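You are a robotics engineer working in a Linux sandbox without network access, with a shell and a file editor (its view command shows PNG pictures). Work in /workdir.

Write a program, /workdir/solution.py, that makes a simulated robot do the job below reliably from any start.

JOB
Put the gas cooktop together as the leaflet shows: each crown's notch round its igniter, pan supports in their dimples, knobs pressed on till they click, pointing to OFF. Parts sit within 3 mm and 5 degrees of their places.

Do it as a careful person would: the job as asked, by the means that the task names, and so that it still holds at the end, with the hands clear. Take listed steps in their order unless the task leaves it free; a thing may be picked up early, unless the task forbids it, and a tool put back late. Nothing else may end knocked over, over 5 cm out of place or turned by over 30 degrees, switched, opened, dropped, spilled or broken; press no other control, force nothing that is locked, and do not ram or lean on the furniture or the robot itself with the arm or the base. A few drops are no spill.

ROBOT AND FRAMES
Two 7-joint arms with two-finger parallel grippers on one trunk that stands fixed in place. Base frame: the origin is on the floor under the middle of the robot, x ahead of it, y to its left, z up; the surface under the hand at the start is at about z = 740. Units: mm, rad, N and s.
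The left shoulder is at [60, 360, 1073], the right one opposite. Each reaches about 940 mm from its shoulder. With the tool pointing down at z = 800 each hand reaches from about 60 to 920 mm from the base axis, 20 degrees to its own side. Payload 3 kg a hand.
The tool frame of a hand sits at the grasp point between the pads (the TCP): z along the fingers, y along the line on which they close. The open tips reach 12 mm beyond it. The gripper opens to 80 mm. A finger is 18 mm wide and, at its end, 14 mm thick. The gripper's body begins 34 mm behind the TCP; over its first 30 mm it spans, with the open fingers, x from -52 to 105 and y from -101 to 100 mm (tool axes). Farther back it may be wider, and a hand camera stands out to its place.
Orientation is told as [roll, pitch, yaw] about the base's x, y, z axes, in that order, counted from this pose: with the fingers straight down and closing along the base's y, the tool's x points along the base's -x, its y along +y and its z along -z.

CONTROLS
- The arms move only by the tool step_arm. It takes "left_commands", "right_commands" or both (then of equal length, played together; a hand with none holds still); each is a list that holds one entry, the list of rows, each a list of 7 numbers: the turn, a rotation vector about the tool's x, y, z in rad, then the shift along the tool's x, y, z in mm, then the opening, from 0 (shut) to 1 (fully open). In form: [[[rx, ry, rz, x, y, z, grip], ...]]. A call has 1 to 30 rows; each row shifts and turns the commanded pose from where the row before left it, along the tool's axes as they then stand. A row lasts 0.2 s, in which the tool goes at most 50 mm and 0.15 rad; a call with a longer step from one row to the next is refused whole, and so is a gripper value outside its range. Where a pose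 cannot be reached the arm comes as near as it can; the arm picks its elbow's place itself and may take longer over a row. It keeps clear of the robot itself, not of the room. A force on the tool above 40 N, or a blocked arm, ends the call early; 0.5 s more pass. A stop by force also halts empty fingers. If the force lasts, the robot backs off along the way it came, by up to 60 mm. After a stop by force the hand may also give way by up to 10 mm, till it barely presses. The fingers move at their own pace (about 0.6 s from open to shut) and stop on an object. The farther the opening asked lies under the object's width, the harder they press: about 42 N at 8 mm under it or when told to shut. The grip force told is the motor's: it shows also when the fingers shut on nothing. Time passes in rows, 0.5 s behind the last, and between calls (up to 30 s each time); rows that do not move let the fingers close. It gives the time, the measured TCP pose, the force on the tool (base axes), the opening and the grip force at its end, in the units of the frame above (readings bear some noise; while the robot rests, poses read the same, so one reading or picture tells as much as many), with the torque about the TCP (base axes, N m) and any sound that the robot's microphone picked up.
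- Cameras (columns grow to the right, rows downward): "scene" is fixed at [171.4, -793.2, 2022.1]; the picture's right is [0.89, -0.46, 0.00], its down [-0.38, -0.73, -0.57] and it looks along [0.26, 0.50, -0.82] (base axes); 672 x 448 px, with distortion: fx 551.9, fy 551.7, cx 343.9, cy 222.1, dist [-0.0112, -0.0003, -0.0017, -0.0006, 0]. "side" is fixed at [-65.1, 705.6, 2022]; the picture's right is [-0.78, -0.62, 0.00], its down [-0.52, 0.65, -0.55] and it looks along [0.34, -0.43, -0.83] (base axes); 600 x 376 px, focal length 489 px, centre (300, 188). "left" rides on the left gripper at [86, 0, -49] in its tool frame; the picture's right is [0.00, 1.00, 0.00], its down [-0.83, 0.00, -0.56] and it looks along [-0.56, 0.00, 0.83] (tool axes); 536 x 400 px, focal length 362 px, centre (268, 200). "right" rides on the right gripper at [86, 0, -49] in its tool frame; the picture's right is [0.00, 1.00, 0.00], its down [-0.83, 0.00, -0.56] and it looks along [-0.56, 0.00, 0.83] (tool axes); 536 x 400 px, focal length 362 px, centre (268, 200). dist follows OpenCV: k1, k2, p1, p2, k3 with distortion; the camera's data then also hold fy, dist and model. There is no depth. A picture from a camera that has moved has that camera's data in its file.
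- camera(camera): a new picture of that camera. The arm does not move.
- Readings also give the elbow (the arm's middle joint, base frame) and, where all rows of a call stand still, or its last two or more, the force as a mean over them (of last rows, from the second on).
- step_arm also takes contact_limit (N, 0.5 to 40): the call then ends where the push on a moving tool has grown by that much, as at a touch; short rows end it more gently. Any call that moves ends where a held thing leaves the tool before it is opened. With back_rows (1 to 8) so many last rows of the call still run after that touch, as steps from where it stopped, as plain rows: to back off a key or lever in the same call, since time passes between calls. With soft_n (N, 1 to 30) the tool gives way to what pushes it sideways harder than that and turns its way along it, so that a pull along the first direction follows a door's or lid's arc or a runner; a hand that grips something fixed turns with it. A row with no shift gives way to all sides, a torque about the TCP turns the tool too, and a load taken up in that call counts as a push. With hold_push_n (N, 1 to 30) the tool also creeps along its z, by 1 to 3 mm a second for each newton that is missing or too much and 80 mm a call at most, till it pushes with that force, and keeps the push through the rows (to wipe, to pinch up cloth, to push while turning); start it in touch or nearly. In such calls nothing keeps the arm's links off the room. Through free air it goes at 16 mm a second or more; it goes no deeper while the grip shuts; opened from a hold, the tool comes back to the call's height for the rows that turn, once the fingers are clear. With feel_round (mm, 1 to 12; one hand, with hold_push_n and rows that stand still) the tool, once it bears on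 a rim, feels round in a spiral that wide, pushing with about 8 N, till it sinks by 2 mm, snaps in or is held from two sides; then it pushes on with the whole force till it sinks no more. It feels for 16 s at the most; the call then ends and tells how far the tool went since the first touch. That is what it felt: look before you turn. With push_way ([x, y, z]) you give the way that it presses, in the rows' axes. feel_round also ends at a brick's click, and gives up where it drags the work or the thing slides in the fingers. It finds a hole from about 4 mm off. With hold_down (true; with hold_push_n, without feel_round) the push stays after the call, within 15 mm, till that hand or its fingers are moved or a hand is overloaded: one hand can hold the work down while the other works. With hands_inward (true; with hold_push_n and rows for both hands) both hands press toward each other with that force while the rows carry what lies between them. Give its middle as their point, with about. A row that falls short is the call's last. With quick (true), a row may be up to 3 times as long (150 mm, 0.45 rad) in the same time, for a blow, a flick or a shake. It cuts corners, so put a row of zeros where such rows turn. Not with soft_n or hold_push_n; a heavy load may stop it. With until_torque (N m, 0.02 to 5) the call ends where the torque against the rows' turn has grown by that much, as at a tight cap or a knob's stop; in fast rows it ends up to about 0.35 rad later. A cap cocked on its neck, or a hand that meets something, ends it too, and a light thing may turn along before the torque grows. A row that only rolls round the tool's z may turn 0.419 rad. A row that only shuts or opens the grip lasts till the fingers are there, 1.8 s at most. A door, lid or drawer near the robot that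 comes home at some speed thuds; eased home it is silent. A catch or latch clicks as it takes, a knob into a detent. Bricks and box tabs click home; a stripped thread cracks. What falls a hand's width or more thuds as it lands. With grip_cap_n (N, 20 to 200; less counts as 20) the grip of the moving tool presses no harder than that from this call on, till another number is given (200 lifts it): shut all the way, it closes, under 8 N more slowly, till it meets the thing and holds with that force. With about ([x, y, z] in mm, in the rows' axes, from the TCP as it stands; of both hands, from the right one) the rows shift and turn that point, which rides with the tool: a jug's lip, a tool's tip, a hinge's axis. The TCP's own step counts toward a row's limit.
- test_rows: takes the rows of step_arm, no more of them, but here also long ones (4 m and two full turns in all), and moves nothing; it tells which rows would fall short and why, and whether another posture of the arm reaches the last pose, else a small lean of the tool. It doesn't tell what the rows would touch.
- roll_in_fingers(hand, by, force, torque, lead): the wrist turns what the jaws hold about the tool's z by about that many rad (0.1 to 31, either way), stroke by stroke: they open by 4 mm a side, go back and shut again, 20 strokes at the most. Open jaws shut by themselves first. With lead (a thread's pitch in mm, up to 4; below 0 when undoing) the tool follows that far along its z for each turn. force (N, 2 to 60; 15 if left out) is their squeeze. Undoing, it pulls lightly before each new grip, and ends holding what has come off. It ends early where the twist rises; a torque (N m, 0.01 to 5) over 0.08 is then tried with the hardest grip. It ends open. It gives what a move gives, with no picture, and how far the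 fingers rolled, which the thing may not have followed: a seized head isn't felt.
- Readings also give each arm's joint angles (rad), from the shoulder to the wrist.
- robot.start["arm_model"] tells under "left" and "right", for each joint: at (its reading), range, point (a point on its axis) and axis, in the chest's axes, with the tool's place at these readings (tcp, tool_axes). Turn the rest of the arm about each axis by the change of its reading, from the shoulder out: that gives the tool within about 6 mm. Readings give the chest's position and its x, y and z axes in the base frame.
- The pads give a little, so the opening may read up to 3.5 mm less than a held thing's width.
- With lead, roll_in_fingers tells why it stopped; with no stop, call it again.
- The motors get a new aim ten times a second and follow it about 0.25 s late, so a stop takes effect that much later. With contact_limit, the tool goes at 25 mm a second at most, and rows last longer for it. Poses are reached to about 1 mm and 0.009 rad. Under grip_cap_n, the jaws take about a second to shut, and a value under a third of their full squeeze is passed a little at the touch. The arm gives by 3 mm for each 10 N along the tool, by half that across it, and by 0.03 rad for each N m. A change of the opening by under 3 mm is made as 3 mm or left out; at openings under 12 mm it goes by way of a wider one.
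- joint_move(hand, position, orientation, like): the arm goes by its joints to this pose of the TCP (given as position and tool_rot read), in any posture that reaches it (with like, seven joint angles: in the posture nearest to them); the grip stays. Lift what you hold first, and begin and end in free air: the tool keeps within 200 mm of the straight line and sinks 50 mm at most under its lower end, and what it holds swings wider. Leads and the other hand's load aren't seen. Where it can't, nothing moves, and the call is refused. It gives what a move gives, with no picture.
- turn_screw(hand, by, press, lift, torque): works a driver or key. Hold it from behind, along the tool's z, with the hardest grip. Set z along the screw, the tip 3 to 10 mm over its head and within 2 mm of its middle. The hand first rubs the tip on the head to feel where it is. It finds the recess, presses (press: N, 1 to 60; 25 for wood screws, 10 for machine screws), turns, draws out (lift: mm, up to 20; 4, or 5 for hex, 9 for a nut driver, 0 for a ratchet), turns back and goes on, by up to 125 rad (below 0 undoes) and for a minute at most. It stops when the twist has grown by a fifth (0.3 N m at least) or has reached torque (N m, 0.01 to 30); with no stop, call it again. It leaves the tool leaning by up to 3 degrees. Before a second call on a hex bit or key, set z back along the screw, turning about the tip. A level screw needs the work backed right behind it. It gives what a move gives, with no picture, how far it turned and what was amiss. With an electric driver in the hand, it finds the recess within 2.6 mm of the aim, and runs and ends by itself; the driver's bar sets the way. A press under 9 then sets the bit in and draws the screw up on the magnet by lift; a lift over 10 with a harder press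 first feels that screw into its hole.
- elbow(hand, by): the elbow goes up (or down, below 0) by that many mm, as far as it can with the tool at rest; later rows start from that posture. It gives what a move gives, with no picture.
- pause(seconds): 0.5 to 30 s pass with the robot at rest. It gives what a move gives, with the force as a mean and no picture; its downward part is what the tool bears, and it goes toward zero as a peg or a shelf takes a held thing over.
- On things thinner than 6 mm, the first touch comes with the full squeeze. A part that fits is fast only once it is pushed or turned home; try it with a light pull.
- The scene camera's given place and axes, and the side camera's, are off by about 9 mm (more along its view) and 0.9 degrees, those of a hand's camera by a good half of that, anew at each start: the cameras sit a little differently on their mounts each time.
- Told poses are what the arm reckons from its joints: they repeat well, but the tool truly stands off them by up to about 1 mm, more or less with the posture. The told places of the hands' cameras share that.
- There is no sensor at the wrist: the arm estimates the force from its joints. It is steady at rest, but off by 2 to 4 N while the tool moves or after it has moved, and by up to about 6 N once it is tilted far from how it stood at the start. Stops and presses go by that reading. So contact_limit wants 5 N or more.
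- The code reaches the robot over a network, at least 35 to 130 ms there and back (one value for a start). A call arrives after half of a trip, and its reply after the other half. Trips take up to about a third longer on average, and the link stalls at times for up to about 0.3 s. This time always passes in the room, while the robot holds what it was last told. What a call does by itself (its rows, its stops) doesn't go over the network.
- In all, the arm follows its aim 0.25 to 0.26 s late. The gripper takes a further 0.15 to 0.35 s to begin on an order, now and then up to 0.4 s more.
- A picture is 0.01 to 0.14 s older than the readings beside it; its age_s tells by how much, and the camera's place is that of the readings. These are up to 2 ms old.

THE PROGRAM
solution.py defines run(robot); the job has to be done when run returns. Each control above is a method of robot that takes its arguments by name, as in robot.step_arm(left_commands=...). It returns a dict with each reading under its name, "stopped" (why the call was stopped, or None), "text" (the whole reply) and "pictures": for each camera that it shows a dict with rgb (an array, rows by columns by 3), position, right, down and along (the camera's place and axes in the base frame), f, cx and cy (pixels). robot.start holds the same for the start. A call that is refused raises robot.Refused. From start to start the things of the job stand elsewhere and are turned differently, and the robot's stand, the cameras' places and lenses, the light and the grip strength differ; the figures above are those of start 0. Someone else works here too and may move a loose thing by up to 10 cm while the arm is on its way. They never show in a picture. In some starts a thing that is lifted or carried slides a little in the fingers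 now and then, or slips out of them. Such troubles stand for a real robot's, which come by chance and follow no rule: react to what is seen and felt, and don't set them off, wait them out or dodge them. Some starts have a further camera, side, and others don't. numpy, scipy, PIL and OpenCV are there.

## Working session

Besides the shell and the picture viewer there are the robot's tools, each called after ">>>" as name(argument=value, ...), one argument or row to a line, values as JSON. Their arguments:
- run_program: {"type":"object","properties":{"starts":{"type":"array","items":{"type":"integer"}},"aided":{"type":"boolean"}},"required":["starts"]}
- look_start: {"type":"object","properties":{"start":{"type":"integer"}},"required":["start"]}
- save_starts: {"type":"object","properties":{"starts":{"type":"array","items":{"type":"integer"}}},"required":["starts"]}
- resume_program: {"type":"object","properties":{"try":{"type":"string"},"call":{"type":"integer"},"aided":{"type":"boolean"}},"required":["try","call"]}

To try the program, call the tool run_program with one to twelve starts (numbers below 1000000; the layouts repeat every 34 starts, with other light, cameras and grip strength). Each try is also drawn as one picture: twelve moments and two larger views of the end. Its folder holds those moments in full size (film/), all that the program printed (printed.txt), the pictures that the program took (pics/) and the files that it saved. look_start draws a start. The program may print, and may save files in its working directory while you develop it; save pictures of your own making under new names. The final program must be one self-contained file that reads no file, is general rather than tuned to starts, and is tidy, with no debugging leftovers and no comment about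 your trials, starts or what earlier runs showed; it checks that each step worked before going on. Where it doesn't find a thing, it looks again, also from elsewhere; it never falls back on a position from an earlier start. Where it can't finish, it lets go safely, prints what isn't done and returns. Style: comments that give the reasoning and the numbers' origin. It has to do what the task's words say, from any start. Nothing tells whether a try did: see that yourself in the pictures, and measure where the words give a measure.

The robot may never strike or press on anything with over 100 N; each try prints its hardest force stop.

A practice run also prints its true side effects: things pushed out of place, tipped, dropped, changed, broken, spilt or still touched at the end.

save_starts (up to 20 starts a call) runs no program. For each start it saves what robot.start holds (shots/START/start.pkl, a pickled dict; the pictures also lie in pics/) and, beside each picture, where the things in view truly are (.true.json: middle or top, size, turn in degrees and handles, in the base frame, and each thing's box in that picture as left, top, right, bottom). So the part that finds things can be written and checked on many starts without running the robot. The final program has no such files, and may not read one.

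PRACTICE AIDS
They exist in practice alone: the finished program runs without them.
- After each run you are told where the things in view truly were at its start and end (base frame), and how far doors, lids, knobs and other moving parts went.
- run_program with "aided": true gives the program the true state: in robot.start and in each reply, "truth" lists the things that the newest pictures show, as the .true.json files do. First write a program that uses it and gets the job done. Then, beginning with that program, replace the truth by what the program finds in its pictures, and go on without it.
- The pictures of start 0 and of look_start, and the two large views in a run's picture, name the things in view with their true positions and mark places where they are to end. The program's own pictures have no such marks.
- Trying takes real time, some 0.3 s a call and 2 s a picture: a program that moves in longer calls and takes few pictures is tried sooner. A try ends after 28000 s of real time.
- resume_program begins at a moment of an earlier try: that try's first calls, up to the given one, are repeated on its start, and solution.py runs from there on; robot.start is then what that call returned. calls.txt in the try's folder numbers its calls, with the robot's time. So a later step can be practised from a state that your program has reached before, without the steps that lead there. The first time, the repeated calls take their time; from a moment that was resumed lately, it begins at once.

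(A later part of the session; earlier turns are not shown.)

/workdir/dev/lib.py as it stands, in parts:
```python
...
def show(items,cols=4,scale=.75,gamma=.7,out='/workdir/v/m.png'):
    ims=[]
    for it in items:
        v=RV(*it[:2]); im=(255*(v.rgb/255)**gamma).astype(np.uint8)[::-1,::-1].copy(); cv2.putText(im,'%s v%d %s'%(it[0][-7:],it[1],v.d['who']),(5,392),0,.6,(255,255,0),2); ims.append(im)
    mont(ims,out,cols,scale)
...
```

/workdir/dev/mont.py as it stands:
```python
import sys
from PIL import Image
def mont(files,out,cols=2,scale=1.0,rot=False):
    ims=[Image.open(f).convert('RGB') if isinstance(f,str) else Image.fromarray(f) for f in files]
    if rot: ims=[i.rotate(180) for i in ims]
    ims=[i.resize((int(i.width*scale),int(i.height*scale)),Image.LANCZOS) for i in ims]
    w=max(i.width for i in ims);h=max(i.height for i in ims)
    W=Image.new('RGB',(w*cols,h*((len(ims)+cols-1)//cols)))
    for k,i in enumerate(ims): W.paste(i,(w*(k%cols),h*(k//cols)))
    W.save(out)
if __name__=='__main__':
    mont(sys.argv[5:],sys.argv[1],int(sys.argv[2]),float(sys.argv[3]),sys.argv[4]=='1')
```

>>> run_program(
  starts=[238,239,240,241,242,243,268,285,287,289,292,305],
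  aided=false,
)

```text
start 238: the program ran to its end; ended at 491 s after 341 calls; force stops 0; side effects: none; picture: runs/039_start238/film.png
truly, at the start (base frame, mm): large burner crown middle [682.0, 377.0, 751.0], turned -13.0 degrees; large burner cap middle [721.0, 530.0, 746.0], turned -128.0 degrees; pan support middle [441.0, 423.0, 762.0], turned 33.0 degrees; spindle seal middle [779.0, -446.0, 744.0], turned -48.0 degrees; small burner crown middle [629.0, -278.0, 751.0], turned -55.0 degrees; small burner cap middle [772.0, -344.0, 746.0], turned 82.0 degrees; pan support middle [393.0, -358.0, 762.0], turned 177.0 degrees; spindle seal middle [472.0, -496.0, 744.0], turned -109.0 degrees; cooktop knob middle [938.0, -387.0, 753.0], turned 33.0 degrees; cooktop knob middle [611.0, -393.0, 753.0], turned -161.0 degrees; leaflet middle [871.0, -27.0, 873.0], turned -86.0 degrees
truly, at the end (base frame, mm): large burner crown middle [505.0, 160.0, 804.0], turned -90.0 degrees; large burner cap middle [505.0, 160.0, 816.0], turned -168.0 degrees; pan support middle [505.0, 160.0, 812.0], turned 90.0 degrees; spindle seal middle [450.0, -178.0, 794.0], turned 33.0 degrees; small burner crown middle [505.0, -35.0, 804.0], turned -90.0 degrees; small burner cap middle [505.0, -36.0, 816.0], turned 122.0 degrees; pan support middle [505.0, -36.0, 812.0], turned 180.0 degrees; spindle seal middle [560.0, -178.0, 794.0], turned -10.0 degrees; cooktop knob middle [450.0, -178.0, 805.0], turned -90.0 degrees; cooktop knob middle [560.0, -178.0, 805.0], turned -90.0 degrees
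small cap: the small cap has been moved
near knob SLIP
The cooktop is put together.
time 491 real 400 cpu 34 calls 341 pics 85

start 239: the program ran to its end; ended at 660 s after 433 calls; force stops 0; side effects: none; picture: runs/039_start239/film.png
truly, at the start (base frame, mm): large burner crown middle [647.0, 366.0, 751.0], turned 107.0 degrees; large burner cap middle [712.0, 493.0, 746.0], turned 80.0 degrees; pan support middle [490.0, 450.0, 762.0], turned -88.0 degrees; spindle seal middle [667.0, -518.0, 744.0], turned 164.0 degrees; small burner crown middle [707.0, -287.0, 751.0], turned -140.0 degrees; small burner cap middle [792.0, -351.0, 746.0], turned 173.0 degrees; pan support middle [442.0, -349.0, 762.0], turned 178.0 degrees; spindle seal middle [573.0, -300.0, 744.0], turned 50.0 degrees; cooktop knob middle [865.0, -341.0, 753.0], turned -7.0 degrees; cooktop knob middle [673.0, -375.0, 753.0], turned 4.0 degrees
truly, at the end (base frame, mm): large burner crown middle [555.0, 160.0, 804.0], turned -90.0 degrees; large burner cap middle [554.0, 160.0, 816.0], turned 38.0 degrees; pan support middle [556.0, 160.0, 812.0], turned -90.0 degrees; spindle seal middle [611.0, -178.0, 794.0], turned -96.0 degrees; small burner crown middle [555.0, -35.0, 804.0], turned -90.0 degrees; small burner cap middle [554.0, -35.0, 816.0], turned -6.0 degrees; pan support middle [555.0, -35.0, 812.0], turned 180.0 degrees; spindle seal middle [500.0, -178.0, 794.0], turned 30.0 degrees; cooktop knob middle [500.0, -178.0, 805.0], turned -93.0 degrees; cooktop knob middle [610.0, -178.0, 805.0], turned -90.0 degrees
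large cap SLIP
small cap SLIP
pan support over the large burner SLIP
near knob: the knob doesn't sit right
The cooktop is put together.
time 660 real 532 cpu 70 calls 433 pics 104

start 240: the program ran to its end; ended at 584 s after 361 calls; force stops 0; side effects: none; picture: runs/039_start240/film.png
truly, at the start (base frame, mm): large burner crown middle [496.0, 793.0, 751.0], turned 113.0 degrees; large burner cap middle [511.0, 641.0, 746.0], turned 73.0 degrees; pan support middle [313.0, 809.0, 762.0], turned -171.0 degrees; spindle seal middle [834.0, 124.0, 744.0], turned 76.0 degrees; small burner crown middle [607.0, 46.0, 751.0], turned 96.0 degrees; small burner cap middle [468.0, -17.0, 746.0], turned -121.0 degrees; pan support middle [309.0, -57.0, 762.0], turned -171.0 degrees; spindle seal middle [471.0, -236.0, 744.0], turned -160.0 degrees; cooktop knob middle [699.0, -189.0, 753.0], turned -86.0 degrees; cooktop knob middle [761.0, 48.0, 753.0], turned 79.0 degrees; leaflet middle [693.0, 321.0, 873.0], turned -93.0 degrees
truly, at the end (base frame, mm): large burner crown middle [405.0, 460.0, 804.0], turned -90.0 degrees; large burner cap middle [405.0, 460.0, 816.0], turned 173.0 degrees; pan support middle [405.0, 460.0, 812.0], turned 90.0 degrees; spindle seal middle [350.0, 122.0, 794.0], turned 3.0 degrees; small burner crown middle [405.0, 265.0, 804.0], turned -90.0 degrees; small burner cap middle [405.0, 265.0, 816.0], turned -41.0 degrees; pan support middle [405.0, 265.0, 812.0], turned -90.0 degrees; spindle seal middle [460.0, 122.0, 794.0], turned -100.0 degrees; cooktop knob middle [460.0, 122.0, 805.0], turned -90.0 degrees; cooktop knob middle [350.0, 122.0, 805.0], turned -90.0 degrees; bearing ring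 middle [580.0, -635.0, 744.0], turned -90.0 degrees; bearing ring middle [560.0, -725.0, 744.0], turned -90.0 degrees; chrome base ring middle [550.0, -815.0, 745.0], turned -90.0 degrees
near seal: the spindle seal has been moved
The cooktop is put together.
time 584 real 464 cpu 48 calls 361 pics 86

start 241: the program ran to its end; ended at 431 s after 292 calls; force stops 0; side effects: none; picture: runs/039_start241/film.png
truly, at the start (base frame, mm): large burner crown middle [680.0, 287.0, 751.0], turned -90.0 degrees; large burner cap middle [818.0, 358.0, 746.0], turned 156.0 degrees; pan support middle [505.0, 385.0, 762.0], turned -149.0 degrees; spindle seal middle [845.0, -456.0, 744.0], turned 129.0 degrees; small burner crown middle [768.0, -471.0, 751.0], turned -84.0 degrees; small burner cap middle [665.0, -383.0, 746.0], turned -39.0 degrees; pan support middle [489.0, -582.0, 762.0], turned 22.0 degrees; spindle seal middle [749.0, -608.0, 744.0], turned -82.0 degrees; cooktop knob middle [812.0, -550.0, 753.0], turned -11.0 degrees; cooktop knob middle [384.0, -392.0, 753.0], turned 16.0 degrees; leaflet middle [877.0, -72.0, 873.0], turned -78.0 degrees
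truly, at the end (base frame, mm): large burner crown middle [556.0, 61.0, 804.0], turned -90.0 degrees; large burner cap middle [555.0, 60.0, 816.0], turned 117.0 degrees; pan support middle [555.0, 60.0, 812.0], turned -90.0 degrees; spindle seal middle [500.0, -278.0, 794.0], turned -152.0 degrees; small burner crown middle [555.0, -135.0, 804.0], turned -90.0 degrees; small burner cap middle [554.0, -135.0, 816.0], turned -99.0 degrees; pan support middle [555.0, -134.0, 812.0], turned 90.0 degrees; spindle seal middle [610.0, -277.0, 794.0], turned -121.0 degrees; cooktop knob middle [500.0, -278.0, 805.0], turned -93.0 degrees; cooktop knob middle [610.0, -278.0, 805.0], turned -92.0 degrees
The cooktop is put together.
time 431 real 351 cpu 24 calls 292 pics 76

start 242: the program ran to its end; ended at 562 s after 395 calls; force stops 0; side effects: none; picture: runs/039_start242/film.png
truly, at the start (base frame, mm): large burner crown middle [527.0, 338.0, 751.0], turned 171.0 degrees; large burner cap middle [576.0, 489.0, 746.0], turned 166.0 degrees; pan support middle [320.0, 410.0, 762.0], turned -101.0 degrees; spindle seal middle [608.0, -275.0, 744.0], turned -95.0 degrees; small burner crown middle [860.0, -353.0, 751.0], turned -155.0 degrees; small burner cap middle [248.0, -282.0, 746.0], turned -46.0 degrees; pan support middle [340.0, -476.0, 762.0], turned 55.0 degrees; spindle seal middle [459.0, -310.0, 744.0], turned 180.0 degrees; cooktop knob middle [719.0, -204.0, 753.0], turned -16.0 degrees; cooktop knob middle [660.0, -341.0, 753.0], turned -14.0 degrees; leaflet middle [745.0, 67.0, 873.0], turned -97.0 degrees
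truly, at the end (base frame, mm): large burner crown middle [405.0, 160.0, 804.0], turned -91.0 degrees; large burner cap middle [405.0, 159.0, 816.0], turned 125.0 degrees; pan support middle [405.0, 160.0, 812.0], turned -90.0 degrees; spindle seal middle [460.0, -178.0, 794.0], turned -10.0 degrees; small burner crown middle [406.0, -35.0, 804.0], turned -90.0 degrees; small burner cap middle [405.0, -35.0, 816.0], turned 174.0 degrees; pan support middle [406.0, -35.0, 812.0], turned 0.0 degrees; spindle seal middle [350.0, -178.0, 794.0], turned 180.0 degrees; cooktop knob middle [350.0, -178.0, 805.0], turned -91.0 degrees; cooktop knob middle [460.0, -178.0, 805.0], turned -90.0 degrees
large crown: the large crown has been moved
small crown SLIP
near knob: the knob doesn't sit right
The cooktop is put together.
time 562 real 483 cpu 49 calls 395 pics 98

start 243: the program ran to its end; ended at 536 s after 354 calls; force stops 0; side effects: none; picture: runs/039_start243/film.png
truly, at the start (base frame, mm): large burner crown middle [732.0, 391.0, 751.0], turned -45.0 degrees; large burner cap middle [628.0, 489.0, 746.0], turned -94.0 degrees; pan support middle [429.0, 471.0, 762.0], turned 62.0 degrees; spindle seal middle [700.0, -46.0, 744.0], turned 139.0 degrees; small burner crown middle [748.0, -366.0, 751.0], turned -27.0 degrees; small burner cap middle [642.0, -287.0, 746.0], turned 124.0 degrees; pan support middle [440.0, -428.0, 762.0], turned 14.0 degrees; spindle seal middle [650.0, -412.0, 744.0], turned -170.0 degrees; cooktop knob middle [935.0, -345.0, 753.0], turned 57.0 degrees; cooktop knob middle [845.0, -224.0, 753.0], turned 57.0 degrees; leaflet middle [855.0, 43.0, 873.0], turned -96.0 degrees
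truly, at the end (base frame, mm): large burner crown middle [505.0, 160.0, 804.0], turned -90.0 degrees; large burner cap middle [505.0, 160.0, 816.0], turned -134.0 degrees; pan support middle [506.0, 160.0, 812.0], turned 0.0 degrees; small burner crown middle [505.0, -34.0, 804.0], turned -90.0 degrees; small burner cap middle [505.0, -35.0, 816.0], turned 65.0 degrees; pan support middle [505.0, -34.0, 812.0], turned 90.0 degrees; cooktop knob middle [450.0, -178.0, 805.0], turned -90.0 degrees; cooktop knob middle [560.0, -178.0, 805.0], turned -90.0 degrees
The cooktop is put together.
time 536 real 460 cpu 48 calls 354 pics 86

start 268: the program ran to its end; ended at 573 s after 367 calls; force stops 0; side effects: none; picture: runs/039_start268/film.png
truly, at the start (base frame, mm): large burner crown middle [713.0, 375.0, 751.0], turned 165.0 degrees; large burner cap middle [560.0, 443.0, 746.0], turned 20.0 degrees; pan support middle [353.0, 539.0, 762.0], turned -15.0 degrees; spindle seal middle [473.0, -254.0, 744.0], turned -43.0 degrees; small burner crown middle [633.0, -469.0, 751.0], turned -82.0 degrees; small burner cap middle [823.0, -323.0, 746.0], turned -65.0 degrees; pan support middle [464.0, -404.0, 762.0], turned -167.0 degrees; spindle seal middle [641.0, -196.0, 744.0], turned -8.0 degrees; cooktop knob middle [570.0, -226.0, 753.0], turned 178.0 degrees; cooktop knob middle [663.0, -281.0, 753.0], turned 103.0 degrees; leaflet middle [739.0, 49.0, 873.0], turned -94.0 degrees
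truly, at the end (base frame, mm): large burner crown middle [455.0, 210.0, 804.0], turned -90.0 degrees; large burner cap middle [455.0, 210.0, 816.0], turned 40.0 degrees; pan support middle [455.0, 210.0, 812.0], turned -90.0 degrees; spindle seal middle [510.0, -128.0, 794.0], turned -43.0 degrees; small burner crown middle [455.0, 15.0, 804.0], turned -90.0 degrees; small burner cap middle [454.0, 15.0, 816.0], turned -25.0 degrees; pan support middle [455.0, 15.0, 812.0], turned 0.0 degrees; cooktop knob middle [400.0, -128.0, 805.0], turned -90.0 degrees; cooktop knob middle [510.0, -128.0, 805.0], turned -89.0 degrees
pan support over the large burner SLIP
The cooktop is put together.
time 573 real 462 cpu 58 calls 367 pics 88

start 285: the program ran to its end; ended at 464 s after 326 calls; force stops 0; side effects: none; picture: runs/039_start285/film.png
truly, at the start (base frame, mm): large burner crown middle [367.0, 451.0, 751.0], turned 44.0 degrees; large burner cap middle [586.0, 582.0, 746.0], turned -12.0 degrees; pan support middle [428.0, 617.0, 762.0], turned -89.0 degrees; spindle seal middle [716.0, -258.0, 744.0], turned 16.0 degrees; small burner crown middle [686.0, -417.0, 751.0], turned -126.0 degrees; small burner cap middle [546.0, -361.0, 746.0], turned 14.0 degrees; pan support middle [301.0, -273.0, 762.0], turned -113.0 degrees; spindle seal middle [531.0, -250.0, 744.0], turned 64.0 degrees; cooktop knob middle [596.0, -142.0, 753.0], turned 164.0 degrees; cooktop knob middle [496.0, -192.0, 753.0], turned -72.0 degrees; leaflet middle [721.0, 141.0, 873.0], turned -97.0 degrees
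truly, at the end (base frame, mm): large burner crown middle [405.0, 260.0, 804.0], turned -90.0 degrees; pan support middle [404.0, 261.0, 812.0], turned -90.0 degrees; spindle seal middle [460.0, -77.0, 794.0], turned 96.0 degrees; small burner crown middle [405.0, 65.0, 804.0], turned -93.0 degrees; small burner cap middle [404.0, 65.0, 816.0], turned 73.0 degrees; pan support middle [405.0, 65.0, 812.0], turned -180.0 degrees; spindle seal middle [350.0, -78.0, 794.0], turned 164.0 degrees; cooktop knob middle [350.0, -78.0, 805.0], turned -91.0 degrees; cooktop knob middle [460.0, -78.0, 805.0], turned -90.0 degrees
large cap: the large cap has been moved
The cooktop is put together.
time 464 real 372 cpu 26 calls 326 pics 84

start 287: the program ran to its end; ended at 437 s after 313 calls; force stops 0; side effects: none; picture: runs/039_start287/film.png
truly, at the start (base frame, mm): large burner crown middle [647.0, 508.0, 751.0], turned 85.0 degrees; large burner cap middle [498.0, 569.0, 746.0], turned -113.0 degrees; pan support middle [312.0, 560.0, 762.0], turned -174.0 degrees; spindle seal middle [781.0, -119.0, 744.0], turned 35.0 degrees; small burner crown middle [602.0, -456.0, 751.0], turned -159.0 degrees; small burner cap middle [464.0, -406.0, 746.0], turned 93.0 degrees; pan support middle [311.0, -259.0, 762.0], turned -102.0 degrees; spindle seal middle [550.0, -224.0, 744.0], turned 121.0 degrees; cooktop knob middle [525.0, -319.0, 753.0], turned 120.0 degrees; cooktop knob middle [640.0, -113.0, 753.0], turned 7.0 degrees; leaflet middle [768.0, 176.0, 873.0], turned -77.0 degrees
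truly, at the end (base frame, mm): large burner crown middle [405.0, 260.0, 804.0], turned -90.0 degrees; large burner cap middle [404.0, 260.0, 816.0], turned -153.0 degrees; pan support middle [405.0, 259.0, 812.0], turned 90.0 degrees; spindle seal middle [350.0, -78.0, 794.0], turned 35.0 degrees; small burner crown middle [405.0, 65.0, 804.0], turned -90.0 degrees; small burner cap middle [405.0, 65.0, 816.0], turned 153.0 degrees; pan support middle [406.0, 65.0, 812.0], turned 180.0 degrees; spindle seal middle [460.0, -78.0, 794.0], turned 142.0 degrees; cooktop knob middle [460.0, -78.0, 805.0], turned -90.0 degrees; cooktop knob middle [350.0, -78.0, 805.0], turned -90.0 degrees
The cooktop is put together.
time 437 real 370 cpu 28 calls 313 pics 77

start 289: the program ran to its end; ended at 500 s after 334 calls; force stops 0; side effects: none; picture: runs/039_start289/film.png
truly, at the start (base frame, mm): large burner crown middle [595.0, 483.0, 751.0], turned 88.0 degrees; large burner cap middle [485.0, 503.0, 746.0], turned -145.0 degrees; pan support middle [311.0, 515.0, 762.0], turned -98.0 degrees; spindle seal middle [525.0, -257.0, 744.0], turned -139.0 degrees; small burner crown middle [336.0, -174.0, 751.0], turned 89.0 degrees; small burner cap middle [614.0, -421.0, 746.0], turned -48.0 degrees; pan support middle [337.0, -359.0, 762.0], turned 37.0 degrees; spindle seal middle [631.0, -266.0, 744.0], turned 17.0 degrees; cooktop knob middle [881.0, -225.0, 753.0], turned 9.0 degrees; cooktop knob middle [647.0, -345.0, 753.0], turned 90.0 degrees; leaflet middle [769.0, 132.0, 873.0], turned -108.0 degrees
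truly, at the end (base frame, mm): large burner crown middle [405.0, 260.0, 804.0], turned -90.0 degrees; large burner cap middle [405.0, 260.0, 816.0], turned 175.0 degrees; pan support middle [406.0, 260.0, 812.0], turned 180.0 degrees; spindle seal middle [460.0, -78.0, 794.0], turned -99.0 degrees; small burner crown middle [406.0, 65.0, 804.0], turned -90.0 degrees; small burner cap middle [406.0, 65.0, 816.0], turned -8.0 degrees; pan support middle [405.0, 65.0, 812.0], turned 0.0 degrees; spindle seal middle [350.0, -78.0, 794.0], turned 117.0 degrees; cooktop knob middle [350.0, -78.0, 805.0], turned -90.0 degrees; cooktop knob middle [460.0, -78.0, 805.0], turned -89.0 degrees
The cooktop is put together.
time 500 real 405 cpu 34 calls 334 pics 83

start 292: the program ran to its end; ended at 416 s after 282 calls; force stops 0; side effects: none; picture: runs/039_start292/film.png
truly, at the start (base frame, mm): large burner crown middle [513.0, 654.0, 751.0], turned 13.0 degrees; large burner cap middle [652.0, 642.0, 746.0], turned -169.0 degrees; pan support middle [321.0, 740.0, 762.0], turned 33.0 degrees; spindle seal middle [586.0, -73.0, 744.0], turned 179.0 degrees; small burner crown middle [768.0, 27.0, 751.0], turned 41.0 degrees; small burner cap middle [662.0, 26.0, 746.0], turned -117.0 degrees; pan support middle [362.0, -103.0, 762.0], turned 164.0 degrees; spindle seal middle [748.0, -79.0, 744.0], turned 111.0 degrees; cooktop knob middle [546.0, -256.0, 753.0], turned 98.0 degrees; cooktop knob middle [687.0, -81.0, 753.0], turned -80.0 degrees; leaflet middle [773.0, 309.0, 873.0], turned -87.0 degrees
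truly, at the end (base frame, mm): large burner crown middle [405.0, 460.0, 804.0], turned -90.0 degrees; large burner cap middle [404.0, 460.0, 816.0], turned -169.0 degrees; pan support middle [405.0, 460.0, 812.0], turned 0.0 degrees; small burner crown middle [405.0, 266.0, 804.0], turned -90.0 degrees; small burner cap middle [404.0, 266.0, 816.0], turned -137.0 degrees; pan support middle [405.0, 265.0, 812.0], turned -90.0 degrees; cooktop knob middle [350.0, 122.0, 805.0], turned -90.0 degrees; cooktop knob middle [460.0, 122.0, 805.0], turned -90.0 degrees; bearing ring middle [580.0, -635.0, 744.0], turned -90.0 degrees; bearing ring middle [560.0, -725.0, 744.0], turned -90.0 degrees; chrome base ring middle [550.0, -815.0, 745.0], turned -90.0 degrees
The cooktop is put together.
time 416 real 361 cpu 27 calls 282 pics 73

start 305: the program ran to its end; ended at 469 s after 320 calls; force stops 0; side effects: none; picture: runs/039_start305/film.png
truly, at the start (base frame, mm): large burner crown middle [586.0, 374.0, 751.0], turned -40.0 degrees; large burner cap middle [512.0, 512.0, 746.0], turned 88.0 degrees; pan support middle [310.0, 467.0, 762.0], turned -151.0 degrees; spindle seal middle [631.0, -540.0, 744.0], turned 25.0 degrees; small burner crown middle [611.0, -403.0, 751.0], turned -55.0 degrees; small burner cap middle [689.0, -325.0, 746.0], turned -89.0 degrees; pan support middle [434.0, -476.0, 762.0], turned -63.0 degrees; spindle seal middle [614.0, -318.0, 744.0], turned 86.0 degrees; cooktop knob middle [859.0, -258.0, 753.0], turned 55.0 degrees; cooktop knob middle [714.0, -471.0, 753.0], turned 107.0 degrees; leaflet middle [694.0, -29.0, 873.0], turned -94.0 degrees
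truly, at the end (base frame, mm): large burner crown middle [405.0, 160.0, 804.0], turned -90.0 degrees; large burner cap middle [405.0, 160.0, 816.0], turned 28.0 degrees; pan support middle [406.0, 160.0, 812.0], turned -90.0 degrees; spindle seal middle [461.0, -178.0, 794.0], turned 125.0 degrees; small burner crown middle [406.0, -35.0, 804.0], turned -89.0 degrees; small burner cap middle [405.0, -36.0, 816.0], turned -109.0 degrees; pan support middle [406.0, -34.0, 812.0], turned 0.0 degrees; spindle seal middle [350.0, -178.0, 794.0], turned 88.0 degrees; cooktop knob middle [350.0, -178.0, 805.0], turned -91.0 degrees; cooktop knob middle [460.0, -178.0, 805.0], turned -91.0 degrees
The cooktop is put together.
time 469 real 393 cpu 32 calls 320 pics 80
```

View /workdir/runs/039_start285/film.png

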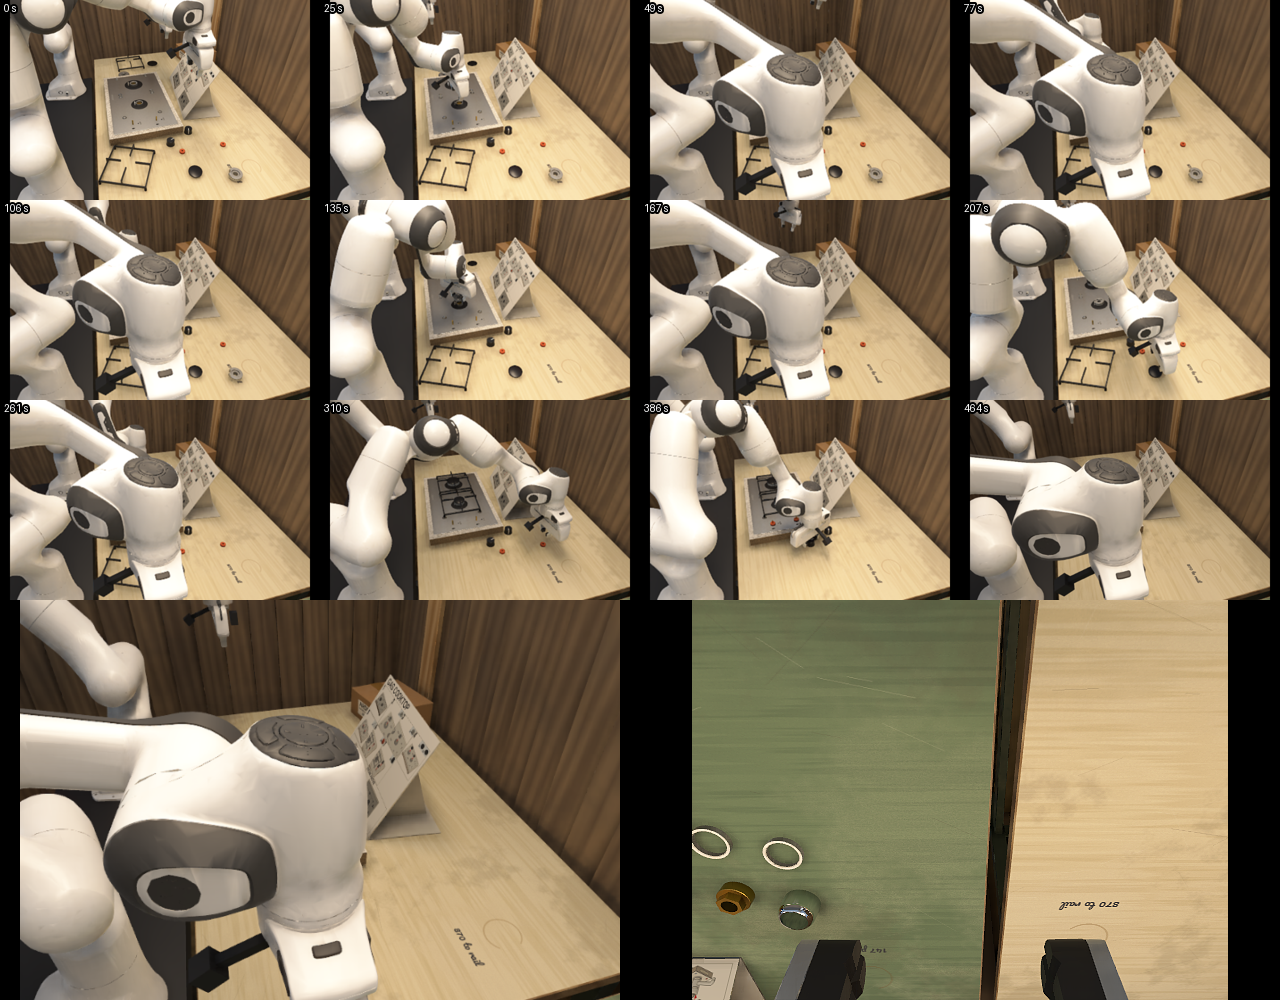

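```bash
cd /workdir; cp -r src /tmp/src_039; for s in 239 242; do echo == $s; grep -n -E "SEATED|PRINT|seen_home|TOOK.*knob|put_home" runs/039_start$s/trace.txt | tail -24 | cut -c1-200; done
```

```text
== 239
422:  502  #337 put_home r 13 {'contact_limit': 6} [611.0, -177.1, 818.9] [-0.2, 0.5, -169.9] f [0.2, 0.6, 0.1] w 33.3 e [303.0, -404.0, 1286.0]  
423:  504  #338 put_home r 9 {'contact_limit': 6} [611.0, -177.2, 816.0] [-0.2, 0.6, -169.9] f [0.3, 1.3, 0.1] w 33.3 e [305.0, -403.0, 1285.0]  stopped in row 8 (right hand): the force on the tool ch
424:  508  #339 put_home r 18 {'contact_limit': 30} [610.7, -177.2, 814.4] [-0.1, 0.9, -169.7] f [0.1, 0.1, -0.7] w 33.0 e [305.0, -403.0, 1285.0] snap stopped in row 15 (right hand): the force on the
429:  510     fit seen_home m0.93 n164 d [-0.6, -0.3, -0.8] rpy[0.1, 0.7, -0.6] -> [609.5, -177.0, 791.4] -0.6
430:  510 SEATED far knob []
445:  530 TOOK near knob right c17.7 [864.6, -341.2, 765.0] [53.8, 16.0, 0.0] STAGE
464:  559 TOOK near knob right c3.8 [609.9, -329.3, 763.0] [-81.4, 0.0, 0.0] direct
477:  575  #377 put_home r 13 {'contact_limit': 6} [499.0, -177.8, 820.6] [-0.1, 0.3, -170.1] f [1.5, -0.1, -1.3] w 32.6 e [224.0, -319.0, 1352.0]  
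478:  576  #378 put_home r 8 {'contact_limit': 6} [499.1, -177.9, 820.1] [-0.1, 0.3, -170.1] f [0.1, -0.2, 0.1] w 32.6 e [224.0, -319.0, 1352.0]  stopped in row 3 (right hand): the force on the tool c
479:  579  #379 put_home r 18 {'contact_limit': 30} [499.7, -177.4, 817.2] [0.3, 0.6, -170.4] f [1.3, 1.3, 0.1] w 33.0 e [227.0, -317.0, 1351.0] snap stopped in row 15 (right hand): the force on the t
484:  583     fit seen_home m0.94 n162 d [-0.8, -0.2, -0.6] rpy[0.0, 0.5, -4.2] -> [499.5, -177.4, 791.1] -4.2
488:  584     fit seen_home m0.97 n125 d [-1.2, -0.3, -1.7] rpy[0.0, 0.2, -4.1] -> [499.3, -177.4, 790.3] -4.0
496:  594 PRINT near knob: the knob doesn't sit right
511:  622 TOOK near knob right c4.5 [500.3, -177.8, 814.9] [96.5, 0.0, 0.0] direct
518:  628  #407 put_home r 13 {'contact_limit': 6} [500.4, -177.5, 819.0] [0.0, -0.2, 100.1] f [1.6, 1.0, 0.9] w 33.3 e [235.0, -341.0, 1348.0]  
519:  630  #408 put_home r 9 {'contact_limit': 6} [500.6, -177.3, 817.6] [0.0, -0.2, 100.1] f [0.6, 1.6, 1.2] w 33.0 e [236.0, -341.0, 1348.0]  stopped in row 5 (right hand): the force on the tool cha
520:  633  #409 put_home r 18 {'contact_limit': 30} [499.9, -177.5, 816.2] [-0.1, -0.2, 100.1] f [1.6, 1.5, 1.6] w 33.0 e [237.0, -341.0, 1347.0] snap stopped in row 13 (right hand): the force on the 
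525:  636     fit seen_home m0.89 n164 d [-0.5, 0.7, -0.8] rpy[0.1, 0.2, -2.7] -> [500.2, -177.2, 791.5] -2.5
526:  636 SEATED near knob []
532:  644     fit seen_home m0.78 n157 d [-0.2, -0.4, -0.2] rpy[0.0, -0.1, -0.0] -> [554.9, 160.1, 810.0] -40.0
536:  646     fit seen_home m0.80 n872 d [1.0, -0.3, -0.5] rpy[-0.1, -0.2, -0.2] -> [556.1, 160.3, 789.6] -0.2
541:  653     fit seen_home m0.83 n119 d [-0.1, 0.2, -0.6] rpy[-0.0, 0.1, -0.0] -> [554.5, -33.9, 809.4] -159.9
545:  655     fit seen_home m0.78 n953 d [0.5, 0.1, -0.7] rpy[0.2, -0.2, -0.1] -> [555.4, -34.6, 789.3] -0.0
548:  660 PRINT The cooktop is put together.
== 242
397:  441 TOOK far knob right c2.8 [660.4, -340.8, 763.0] [166.5, 0.0, 0.0] direct
404:  448  #316 put_home r 13 {'contact_limit': 6} [459.9, -177.6, 825.7] [-0.1, -0.2, 90.6] f [1.7, -1.7, 2.1] w 33.6 e [207.0, -336.0, 1364.0]  stopped in row 10 (right hand): the force on the tool 
405:  455  #317 put_home r 10 {'hold_push_n': 6, 'feel_round': 4} [460.0, -178.6, 816.7] [0.0, -0.2, 90.8] f [0.5, -0.8, 2.4] w 33.6 e [215.0, -337.0, 1359.0]  stopped in row 10 (right hand): it sank 
406:  458  #318 put_home r 18 {'contact_limit': 30} [460.0, -178.2, 814.4] [-0.1, -0.2, 90.8] f [-0.8, -1.7, 2.9] w 33.6 e [217.0, -336.0, 1358.0] snap stopped in row 13 (right hand): the force on the
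411:  461     fit seen_home m0.97 n178 d [0.2, -0.0, -0.2] rpy[0.1, 0.1, -0.1] -> [459.8, -177.9, 791.8] 0.0
412:  461 SEATED far knob []
427:  475 TOOK near knob right c12.9 [719.2, -204.2, 763.0] [83.9, 0.0, 0.0] direct
439:  486  #339 put_home r 13 {'contact_limit': 6} [350.3, -177.8, 816.9] [-0.1, -0.3, 10.0] f [-1.5, -0.2, 4.6] w 33.1 e [150.0, -318.0, 1384.0]  
440:  488  #340 put_home r 8 {'contact_limit': 6} [350.6, -177.7, 815.7] [-0.1, -0.3, 10.0] f [0.3, -0.1, 4.8] w 33.1 e [152.0, -318.0, 1384.0]  stopped in row 5 (right hand): the force on the tool ch
441:  490  #341 put_home r 18 {'contact_limit': 30} [349.9, -177.6, 814.3] [-0.1, -0.4, 10.1] f [-0.5, -0.9, 6.0] w 33.1 e [154.0, -319.0, 1383.0] snap stopped in row 8 (right hand): the force on the 
446:  493     fit seen_home m0.86 n178 d [0.6, -0.0, -0.5] rpy[0.2, -0.2, -3.7] -> [350.1, -177.9, 791.7] -3.7
450:  494     fit seen_home m0.86 n135 d [0.7, -0.1, -1.0] rpy[0.1, 0.2, -3.4] -> [350.2, -178.0, 791.1] -3.4
458:  501 PRINT near knob: the knob doesn't sit right
473:  525 TOOK near knob right c3.5 [349.8, -177.8, 814.4] [97.1, 0.0, 0.0] direct
480:  531  #369 put_home r 13 {'contact_limit': 6} [350.0, -176.8, 818.0] [0.2, 0.9, 100.5] f [0.5, -1.1, 2.7] w 33.1 e [145.0, -312.0, 1385.0]  
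481:  532  #370 put_home r 9 {'contact_limit': 6} [349.8, -176.8, 815.8] [0.1, 0.6, 100.2] f [-0.8, -0.2, 2.8] w 33.1 e [148.0, -311.0, 1384.0]  stopped in row 5 (right hand): the force on the tool ch
482:  535  #371 put_home r 18 {'contact_limit': 30} [349.9, -177.2, 814.5] [0.1, 0.5, 100.2] f [-0.1, -1.0, 2.2] w 33.1 e [149.0, -311.0, 1383.0] snap stopped in row 11 (right hand): the force on the 
487:  538     fit seen_home m0.93 n178 d [-0.0, 0.0, -0.2] rpy[-0.1, 0.1, -0.6] -> [349.8, -177.8, 791.9] -0.5
488:  538 SEATED near knob []
494:  547     fit seen_home m0.90 n142 d [0.4, -0.8, 0.1] rpy[0.4, 0.3, 0.0] -> [405.3, 159.8, 810.2] -40.0
498:  548     fit seen_home m0.80 n864 d [0.3, -0.5, -0.6] rpy[-0.1, -0.1, 0.1] -> [405.1, 160.3, 789.5] 90.1
503:  555     fit seen_home m0.88 n126 d [0.2, 0.5, 0.0] rpy[-0.2, 0.2, -0.0] -> [404.7, -34.3, 810.1] -140.0
507:  556     fit seen_home m0.83 n930 d [0.9, 0.3, -0.5] rpy[0.1, -0.0, -0.1] -> [405.6, -34.6, 789.6] -0.0
510:  562 PRINT The cooktop is put together.
```

```bash
cd /workdir && grep -n -E "LOOK.*(look_at|still_home)|seen_home|SEATED" runs/039_start285/trace.txt | cut -c1-160 | tail -34; cat dev/lib.py | tail -30; cat dev/yaws.py
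```

```text
20:   28  LOOK v008 look_at
22:   32  LOOK v009 look_at
34:   54  LOOK v014 look_at
36:   56  LOOK v015 look_at
38:   59  LOOK v016 look_at
40:   63  LOOK v017 look_at
85:  111     fit seen_home m0.72 n372 d [0.3, 0.0, -0.2] rpy[-0.4, -0.7, 1.4] -> [405.0, 259.9, 793.0] -178.7
86:  111 SEATED large crown []
119:  145     fit seen_home m0.83 n338 d [-0.6, -0.3, 0.0] rpy[-0.2, 0.3, 0.2] -> [404.1, 64.1, 793.1] -179.9
120:  145 SEATED small crown []
169:  199     fit seen_home m0.76 n190 d [-0.0, 0.1, -0.3] rpy[0.3, -0.1, -0.0] -> [404.3, 260.1, 810.1] 19.9
170:  199 SEATED large cap []
211:  234     fit seen_home m0.82 n150 d [-0.2, 0.3, -0.3] rpy[0.0, -0.1, -0.0] -> [404.6, 64.8, 809.8] 60.0
212:  234 SEATED small cap []
244:  266     fit seen_home m0.83 n792 d [-0.3, 0.4, -0.5] rpy[0.0, -0.2, 0.2] -> [404.4, 260.3, 789.7] 0.2
245:  266 SEATED pan support over the large burner []
279:  304     fit seen_home m0.97 n773 d [0.2, -0.0, -0.3] rpy[-0.1, -0.1, 0.0] -> [405.0, 64.8, 790.0] 0.0
280:  304 SEATED pan support over the small burner []
314:  340     fit seen_home m0.92 n95 d [0.0, 0.6, -0.4] rpy[0.2, -0.1, -0.0] -> [459.9, -77.8, 789.6] 79.9
315:  340 SEATED far seal []
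343:  373     fit seen_home m0.89 n94 d [0.4, 0.0, -0.4] rpy[0.1, 0.1, 0.0] -> [350.6, -78.3, 789.6] 99.9
344:  373 SEATED near seal []
379:  407     fit seen_home m0.95 n165 d [0.1, 0.2, -0.4] rpy[0.2, 0.1, 0.8] -> [459.9, -78.4, 791.8] 0.8
380:  407 SEATED far knob []
409:  448     fit seen_home m0.98 n155 d [0.3, -0.3, -0.6] rpy[0.5, -0.1, -1.0] -> [349.6, -78.8, 791.5] -1.0
410:  448 SEATED near knob []
412:  452  LOOK v081 look_at
414:  452     fit seen_home m0.75 n138 d [-0.0, 0.1, -0.4] rpy[0.3, -0.1, -0.0] -> [404.8, 260.2, 809.9] 19.9
416:  453  LOOK v082 look_at
418:  453     fit seen_home m0.72 n872 d [-0.2, 0.2, -0.6] rpy[-0.0, -0.2, 0.2] -> [404.6, 260.3, 789.6] 0.1
420:  456  LOOK v083 look_at
422:  456     fit seen_home m0.89 n112 d [-0.4, -0.4, -0.2] rpy[0.4, 0.3, 0.0] -> [404.4, 64.6, 809.6] 59.9
424:  457  LOOK v084 look_at
426:  457     fit seen_home m0.81 n927 d [0.5, -0.4, -0.5] rpy[-0.2, -0.2, 0.1] -> [405.2, 64.5, 789.3] 0.1
def truth_pose(t):
    return Pose.level(*t['centre'][:2],t['foot_top_z'][0],np.radians(t['yaw']+(90 if 'knob' in t['name'] else -90 if 'crown' in t['name'] else 0)))
def RV(run,n):
    d=pickle.load(open(glob.glob(f'/workdir/runs/{run}*')[0]+'/v%03d.pkl'%n,'rb')); v=View(d['pic'],d['p'],d['w'],d['mount']); v.d=d; return v
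BYNAME={k.name:k for k in ROUND_KINDS+[SUPPORT]}
def show(items,cols=4,scale=.75,gamma=.7,out='/workdir/v/m.png'):
    ims=[]
    for it in items:
        v=RV(*it[:2]); im=(255*(v.rgb/255)**gamma).astype(np.uint8)[::-1,::-1].copy(); cv2.putText(im,'%s v%d %s'%(it[0][-7:],it[1],v.d['who']),(5,392),0,.6,(255,255,0),2); ims.append(im)
    mont(ims,out,cols,scale)
import re
def scene_of(run,v):
    d=v.d; sc=Scene(Pose.level(*d['ck'][0],d['ck'][1]))
    t=open(glob.glob(f'/workdir/runs/{run}*')[0]+'/trace.txt').read(); m=re.search(r'SURVEY leaflet (\[.*?\]) rpy(\[.*?\])',t)
    if m: sc.leaflet=Pose.level(*eval(m[1]),np.radians(eval(m[2])[2]))
    sc.loose=[Part(BYNAME[n],Pose(p,R)) for n,p,R in d['loose']]
    for n,p,R in d['seated']:
        seat=min((s for s in sc.seats if s.kind.name==n),key=lambda s:np.linalg.norm(s.pose(sc.cooktop).p-p)); seat.part=Part(BYNAME[n],Pose(p,R))
    return sc
def rounds(pat):
    out=[]
    for f in sorted(glob.glob(f'/workdir/runs/{pat}*/trace.txt')):
        looks=[]
        for l in open(f):
            m=re.search(r'LOOK v(\d+)',l)
            if m: looks.append(int(m[1]))
            m=re.search(r'ROUND ([a-z ]+) (\[.*?\])',l)
            if m: out.append((f.split('/')[-2],m[1],np.array(eval(m[2])),looks[-2:]))
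    return out
def truths(v,kind): return [t for t in v.d['truth'] or [] if KIND.get(t['name']) is kind]
import re,glob,sys,numpy as np
fam=sys.argv[1]; rows=[]
for f in sorted(glob.glob('/workdir/runs/0*/trace.txt')):
    if int(f.split('/')[3][:3])<int(sys.argv[2]): continue
    L=open(f).read().split('\n'); w=None; took=None
    for i,l in enumerate(L):
        m=re.search(r'fit watch .*\] (\S+)$',l)
        if m: w=float(m.group(1))
        m=re.search(r'clasp (\w) 2 +\[.*?\] \[(.*?), (.*?), (.*?)\] f',l)
        if m: gy=float(m.group(4)); side=m.group(1)
        if 'TOOK' in l: took=(w,gy,side) if fam in l and 'direct' in l else None; hs=[]
        m=re.search(r'fit check_hold m(\S+) n\d+ d \[.*?\] rpy\[(.*?), (.*?), (.*?)\]',l)
        if m and took: hs.append(float(m.group(4)))
        m=re.search(r'fit seen_home m(\S+) n\d+ d \[.*?\] rpy\[(.*?), (.*?), (.*?)\]',l)
        if m and took:
            rows.append(((took[1]-took[0]+180)%360-180,float(m.group(4)),sum(hs),f.split('/')[3],L[i-1][:5],took[2])); took=None
rows.sort()
print(len(rows))
from collections import defaultdict
D=defaultdict(list)
for r in rows: D[round(r[0]/5)*5].append(r)
for k,v in D.items(): print(k,' '.join('%.1f'%r[1]+('(%.1f)'%r[2] if fam=='crown' else '') for r in v))
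print([ (round(r[0],1),r[1],r[3]) for r in rows if abs(r[1])>1.8])
```

```bash
cd /workdir && sed -n '100,120p;195,213p' runs/039_start285/trace.txt | cut -c1-210; python - <<'EOF'
import sys; sys.path.insert(0,'/workdir/dev')
from lib import *
show([('039_start285',81),('039_start285',83)],cols=2,scale=1)
EOF
```

```text
  128  #91 clasp r 2  [684.2, -417.3, 760.8] [-0.1, 0.0, 3.6] f [1.0, -0.9, -0.2] w 51.2 e [323.0, -442.0, 1249.0]  
  128 TOOK small crown right c2.6 [684.4, -417.1, 760.5] [4.0, 0.0, 0.0] direct
  135  #93 line_up r 27  [402.3, 64.2, 839.4] [-0.1, -0.3, 39.6] f [1.1, -0.6, -0.1] w 51.2 e [246.0, -266.0, 1324.0]  
  135  LOOK v027 line_up
  135     fit check_hold m0.64 n208 d [0.4, 0.2, -0.3] rpy[-0.0, 0.0, 0.1] -> [403.1, 64.7, 818.3] -179.8
  135     hold [-0.9, -0.1, 21.1] part [403.1, 64.7, 818.3] rpy[0.0, 0.2, -179.8] []
  135     fit plate_in m1.00 n156 d [-0.0, -0.8, -0.1] rpy[-0.0, 0.0, 0.0] -> [404.7, 64.4, 789.9] -0.1
  136  #95 line_up r 3  [405.0, 63.8, 833.5] [0.2, 0.0, 39.6] f [0.8, -0.9, 0.0] w 51.2 e [254.0, -268.0, 1319.0]  
  136  LOOK v028 line_up
  136     fit check_hold m0.68 n208 d [0.0, 0.0, -0.0] rpy[-0.1, 0.1, -0.4] -> [405.7, 64.3, 812.3] 179.8
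  136     hold [-0.9, -0.1, 21.2] part [405.7, 64.3, 812.3] rpy[-0.0, -0.3, 179.8] []
  136     fit plate_in m1.00 n144 d [0.0, -0.9, -0.0] rpy[-0.0, -0.0, 0.0] -> [404.7, 64.3, 790.0] -0.1
  138  #97 line_up r 3  [404.0, 64.1, 834.4] [0.2, 0.0, 39.6] f [-0.1, -0.6, -0.2] w 51.2 e [253.0, -268.0, 1320.0]  
  140  #98 put_home r 9 {'contact_limit': 6} [403.9, 64.0, 817.0] [-0.2, -0.2, 40.0] f [0.6, 0.1, 0.4] w 51.2 e [261.0, -261.0, 1311.0]  
  142  #99 put_home r 8 {'contact_limit': 6} [404.0, 64.1, 813.8] [-0.2, -0.2, 40.0] f [1.9, -0.4, 0.7] w 51.2 e [262.0, -260.0, 1309.0]  stopped in row 6 (right hand): the force on the tool changed by as much 
  143  #100 let_go r 2  [404.0, 64.1, 813.8] [-0.2, -0.2, 39.5] f [1.3, -0.1, 1.0] w 67.2 e [262.0, -260.0, 1309.0]  
  145  #101 let_go r 6  [403.0, 62.9, 868.7] [-0.2, -0.2, 39.5] f [-1.1, -0.4, -0.1] w 67.2 e [232.0, -276.0, 1338.0]  
  145  LOOK v029 inspect
  145     fit plate_in m1.00 n163 d [-0.1, -0.9, 0.0] rpy[-0.0, 0.0, 0.0] -> [404.7, 64.3, 790.0] -0.1
  145     fit seen_home m0.83 n338 d [-0.6, -0.3, 0.0] rpy[-0.2, 0.3, 0.2] -> [404.1, 64.1, 793.1] -179.9
  145 SEATED small crown []
  224     fit check_hold m0.21 n66 d [0.2, 2.5, 0.1] rpy[0.1, -0.1, -0.0] -> [402.8, 63.6, 824.5] 60.2
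  224     fit check_hold m0.60 n58 d [0.1, 0.0, 0.8] rpy[-0.5, 0.3, 0.0] -> [406.7, 68.0, 825.2] 60.2
  224     hold [-4.0, -0.2, 14.2] part [406.7, 68.0, 825.2] rpy[0.3, 0.6, 60.2] []
  224     fit plate_in m1.00 n138 d [0.1, -0.8, -0.0] rpy[0.0, 0.0, 0.0] -> [404.9, 64.4, 790.0] -0.1
  225  #163 line_up r 3  [402.7, 61.0, 838.4] [-0.1, -0.8, 60.3] f [-0.9, 0.0, -0.1] w 52.5 e [244.0, -266.0, 1326.0]  
  225  LOOK v045 line_up
  225     fit check_hold m0.70 n57 d [-0.5, -0.8, 0.6] rpy[-0.4, 0.2, -0.0] -> [404.5, 63.7, 824.8] 60.2
  225     hold [-3.1, -0.2, 13.6] part [404.5, 63.7, 824.8] rpy[-0.1, 0.4, 60.2] []
  225     fit plate_in m1.00 n139 d [0.2, -0.7, 0.3] rpy[0.0, 0.0, 0.0] -> [404.9, 64.5, 790.3] -0.1
  227  #165 line_up r 3  [404.0, 61.4, 837.8] [0.0, -1.3, 59.7] f [-1.0, 0.2, -1.0] w 52.5 e [244.0, -266.0, 1326.0]  
  229  #166 put_home r 7 {'contact_limit': 6} [402.6, 62.1, 827.8] [-0.1, -1.1, 60.2] f [2.9, 3.0, 0.9] w 52.5 e [249.0, -262.0, 1321.0]  
  230  #167 put_home r 10 {'contact_limit': 6} [403.0, 62.4, 826.0] [-0.1, -1.0, 60.2] f [0.7, 0.8, 1.7] w 52.5 e [250.0, -261.0, 1319.0]  stopped in row 5 (right hand): the force on the tool changed by as much
  232  #168 let_go r 2  [402.7, 61.0, 825.9] [-0.1, -1.0, 60.2] f [0.2, -1.0, 0.3] w 69.5 e [250.0, -262.0, 1320.0]  
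  234  #169 let_go r 6  [402.0, 61.7, 881.0] [-0.1, -1.0, 60.2] f [0.6, -1.7, -0.2] w 69.5 e [218.0, -277.0, 1346.0]  
  234  LOOK v046 inspect
  234     fit plate_in m0.99 n162 d [0.1, -0.7, 0.1] rpy[0.0, 0.0, 0.1] -> [404.8, 64.5, 790.1] -0.0
  234     fit seen_home m0.82 n150 d [-0.2, 0.3, -0.3] rpy[0.0, -0.1, -0.0] -> [404.6, 64.8, 809.8] 60.0
  234 SEATED small cap []
  238  #172 take r 18  [337.9, -600.3, 1058.3] [0.1, 0.0, -0.1] f [-0.1, -0.5, -0.3] w 69.5 e [-16.0, -304.0, 1386.0]  
```

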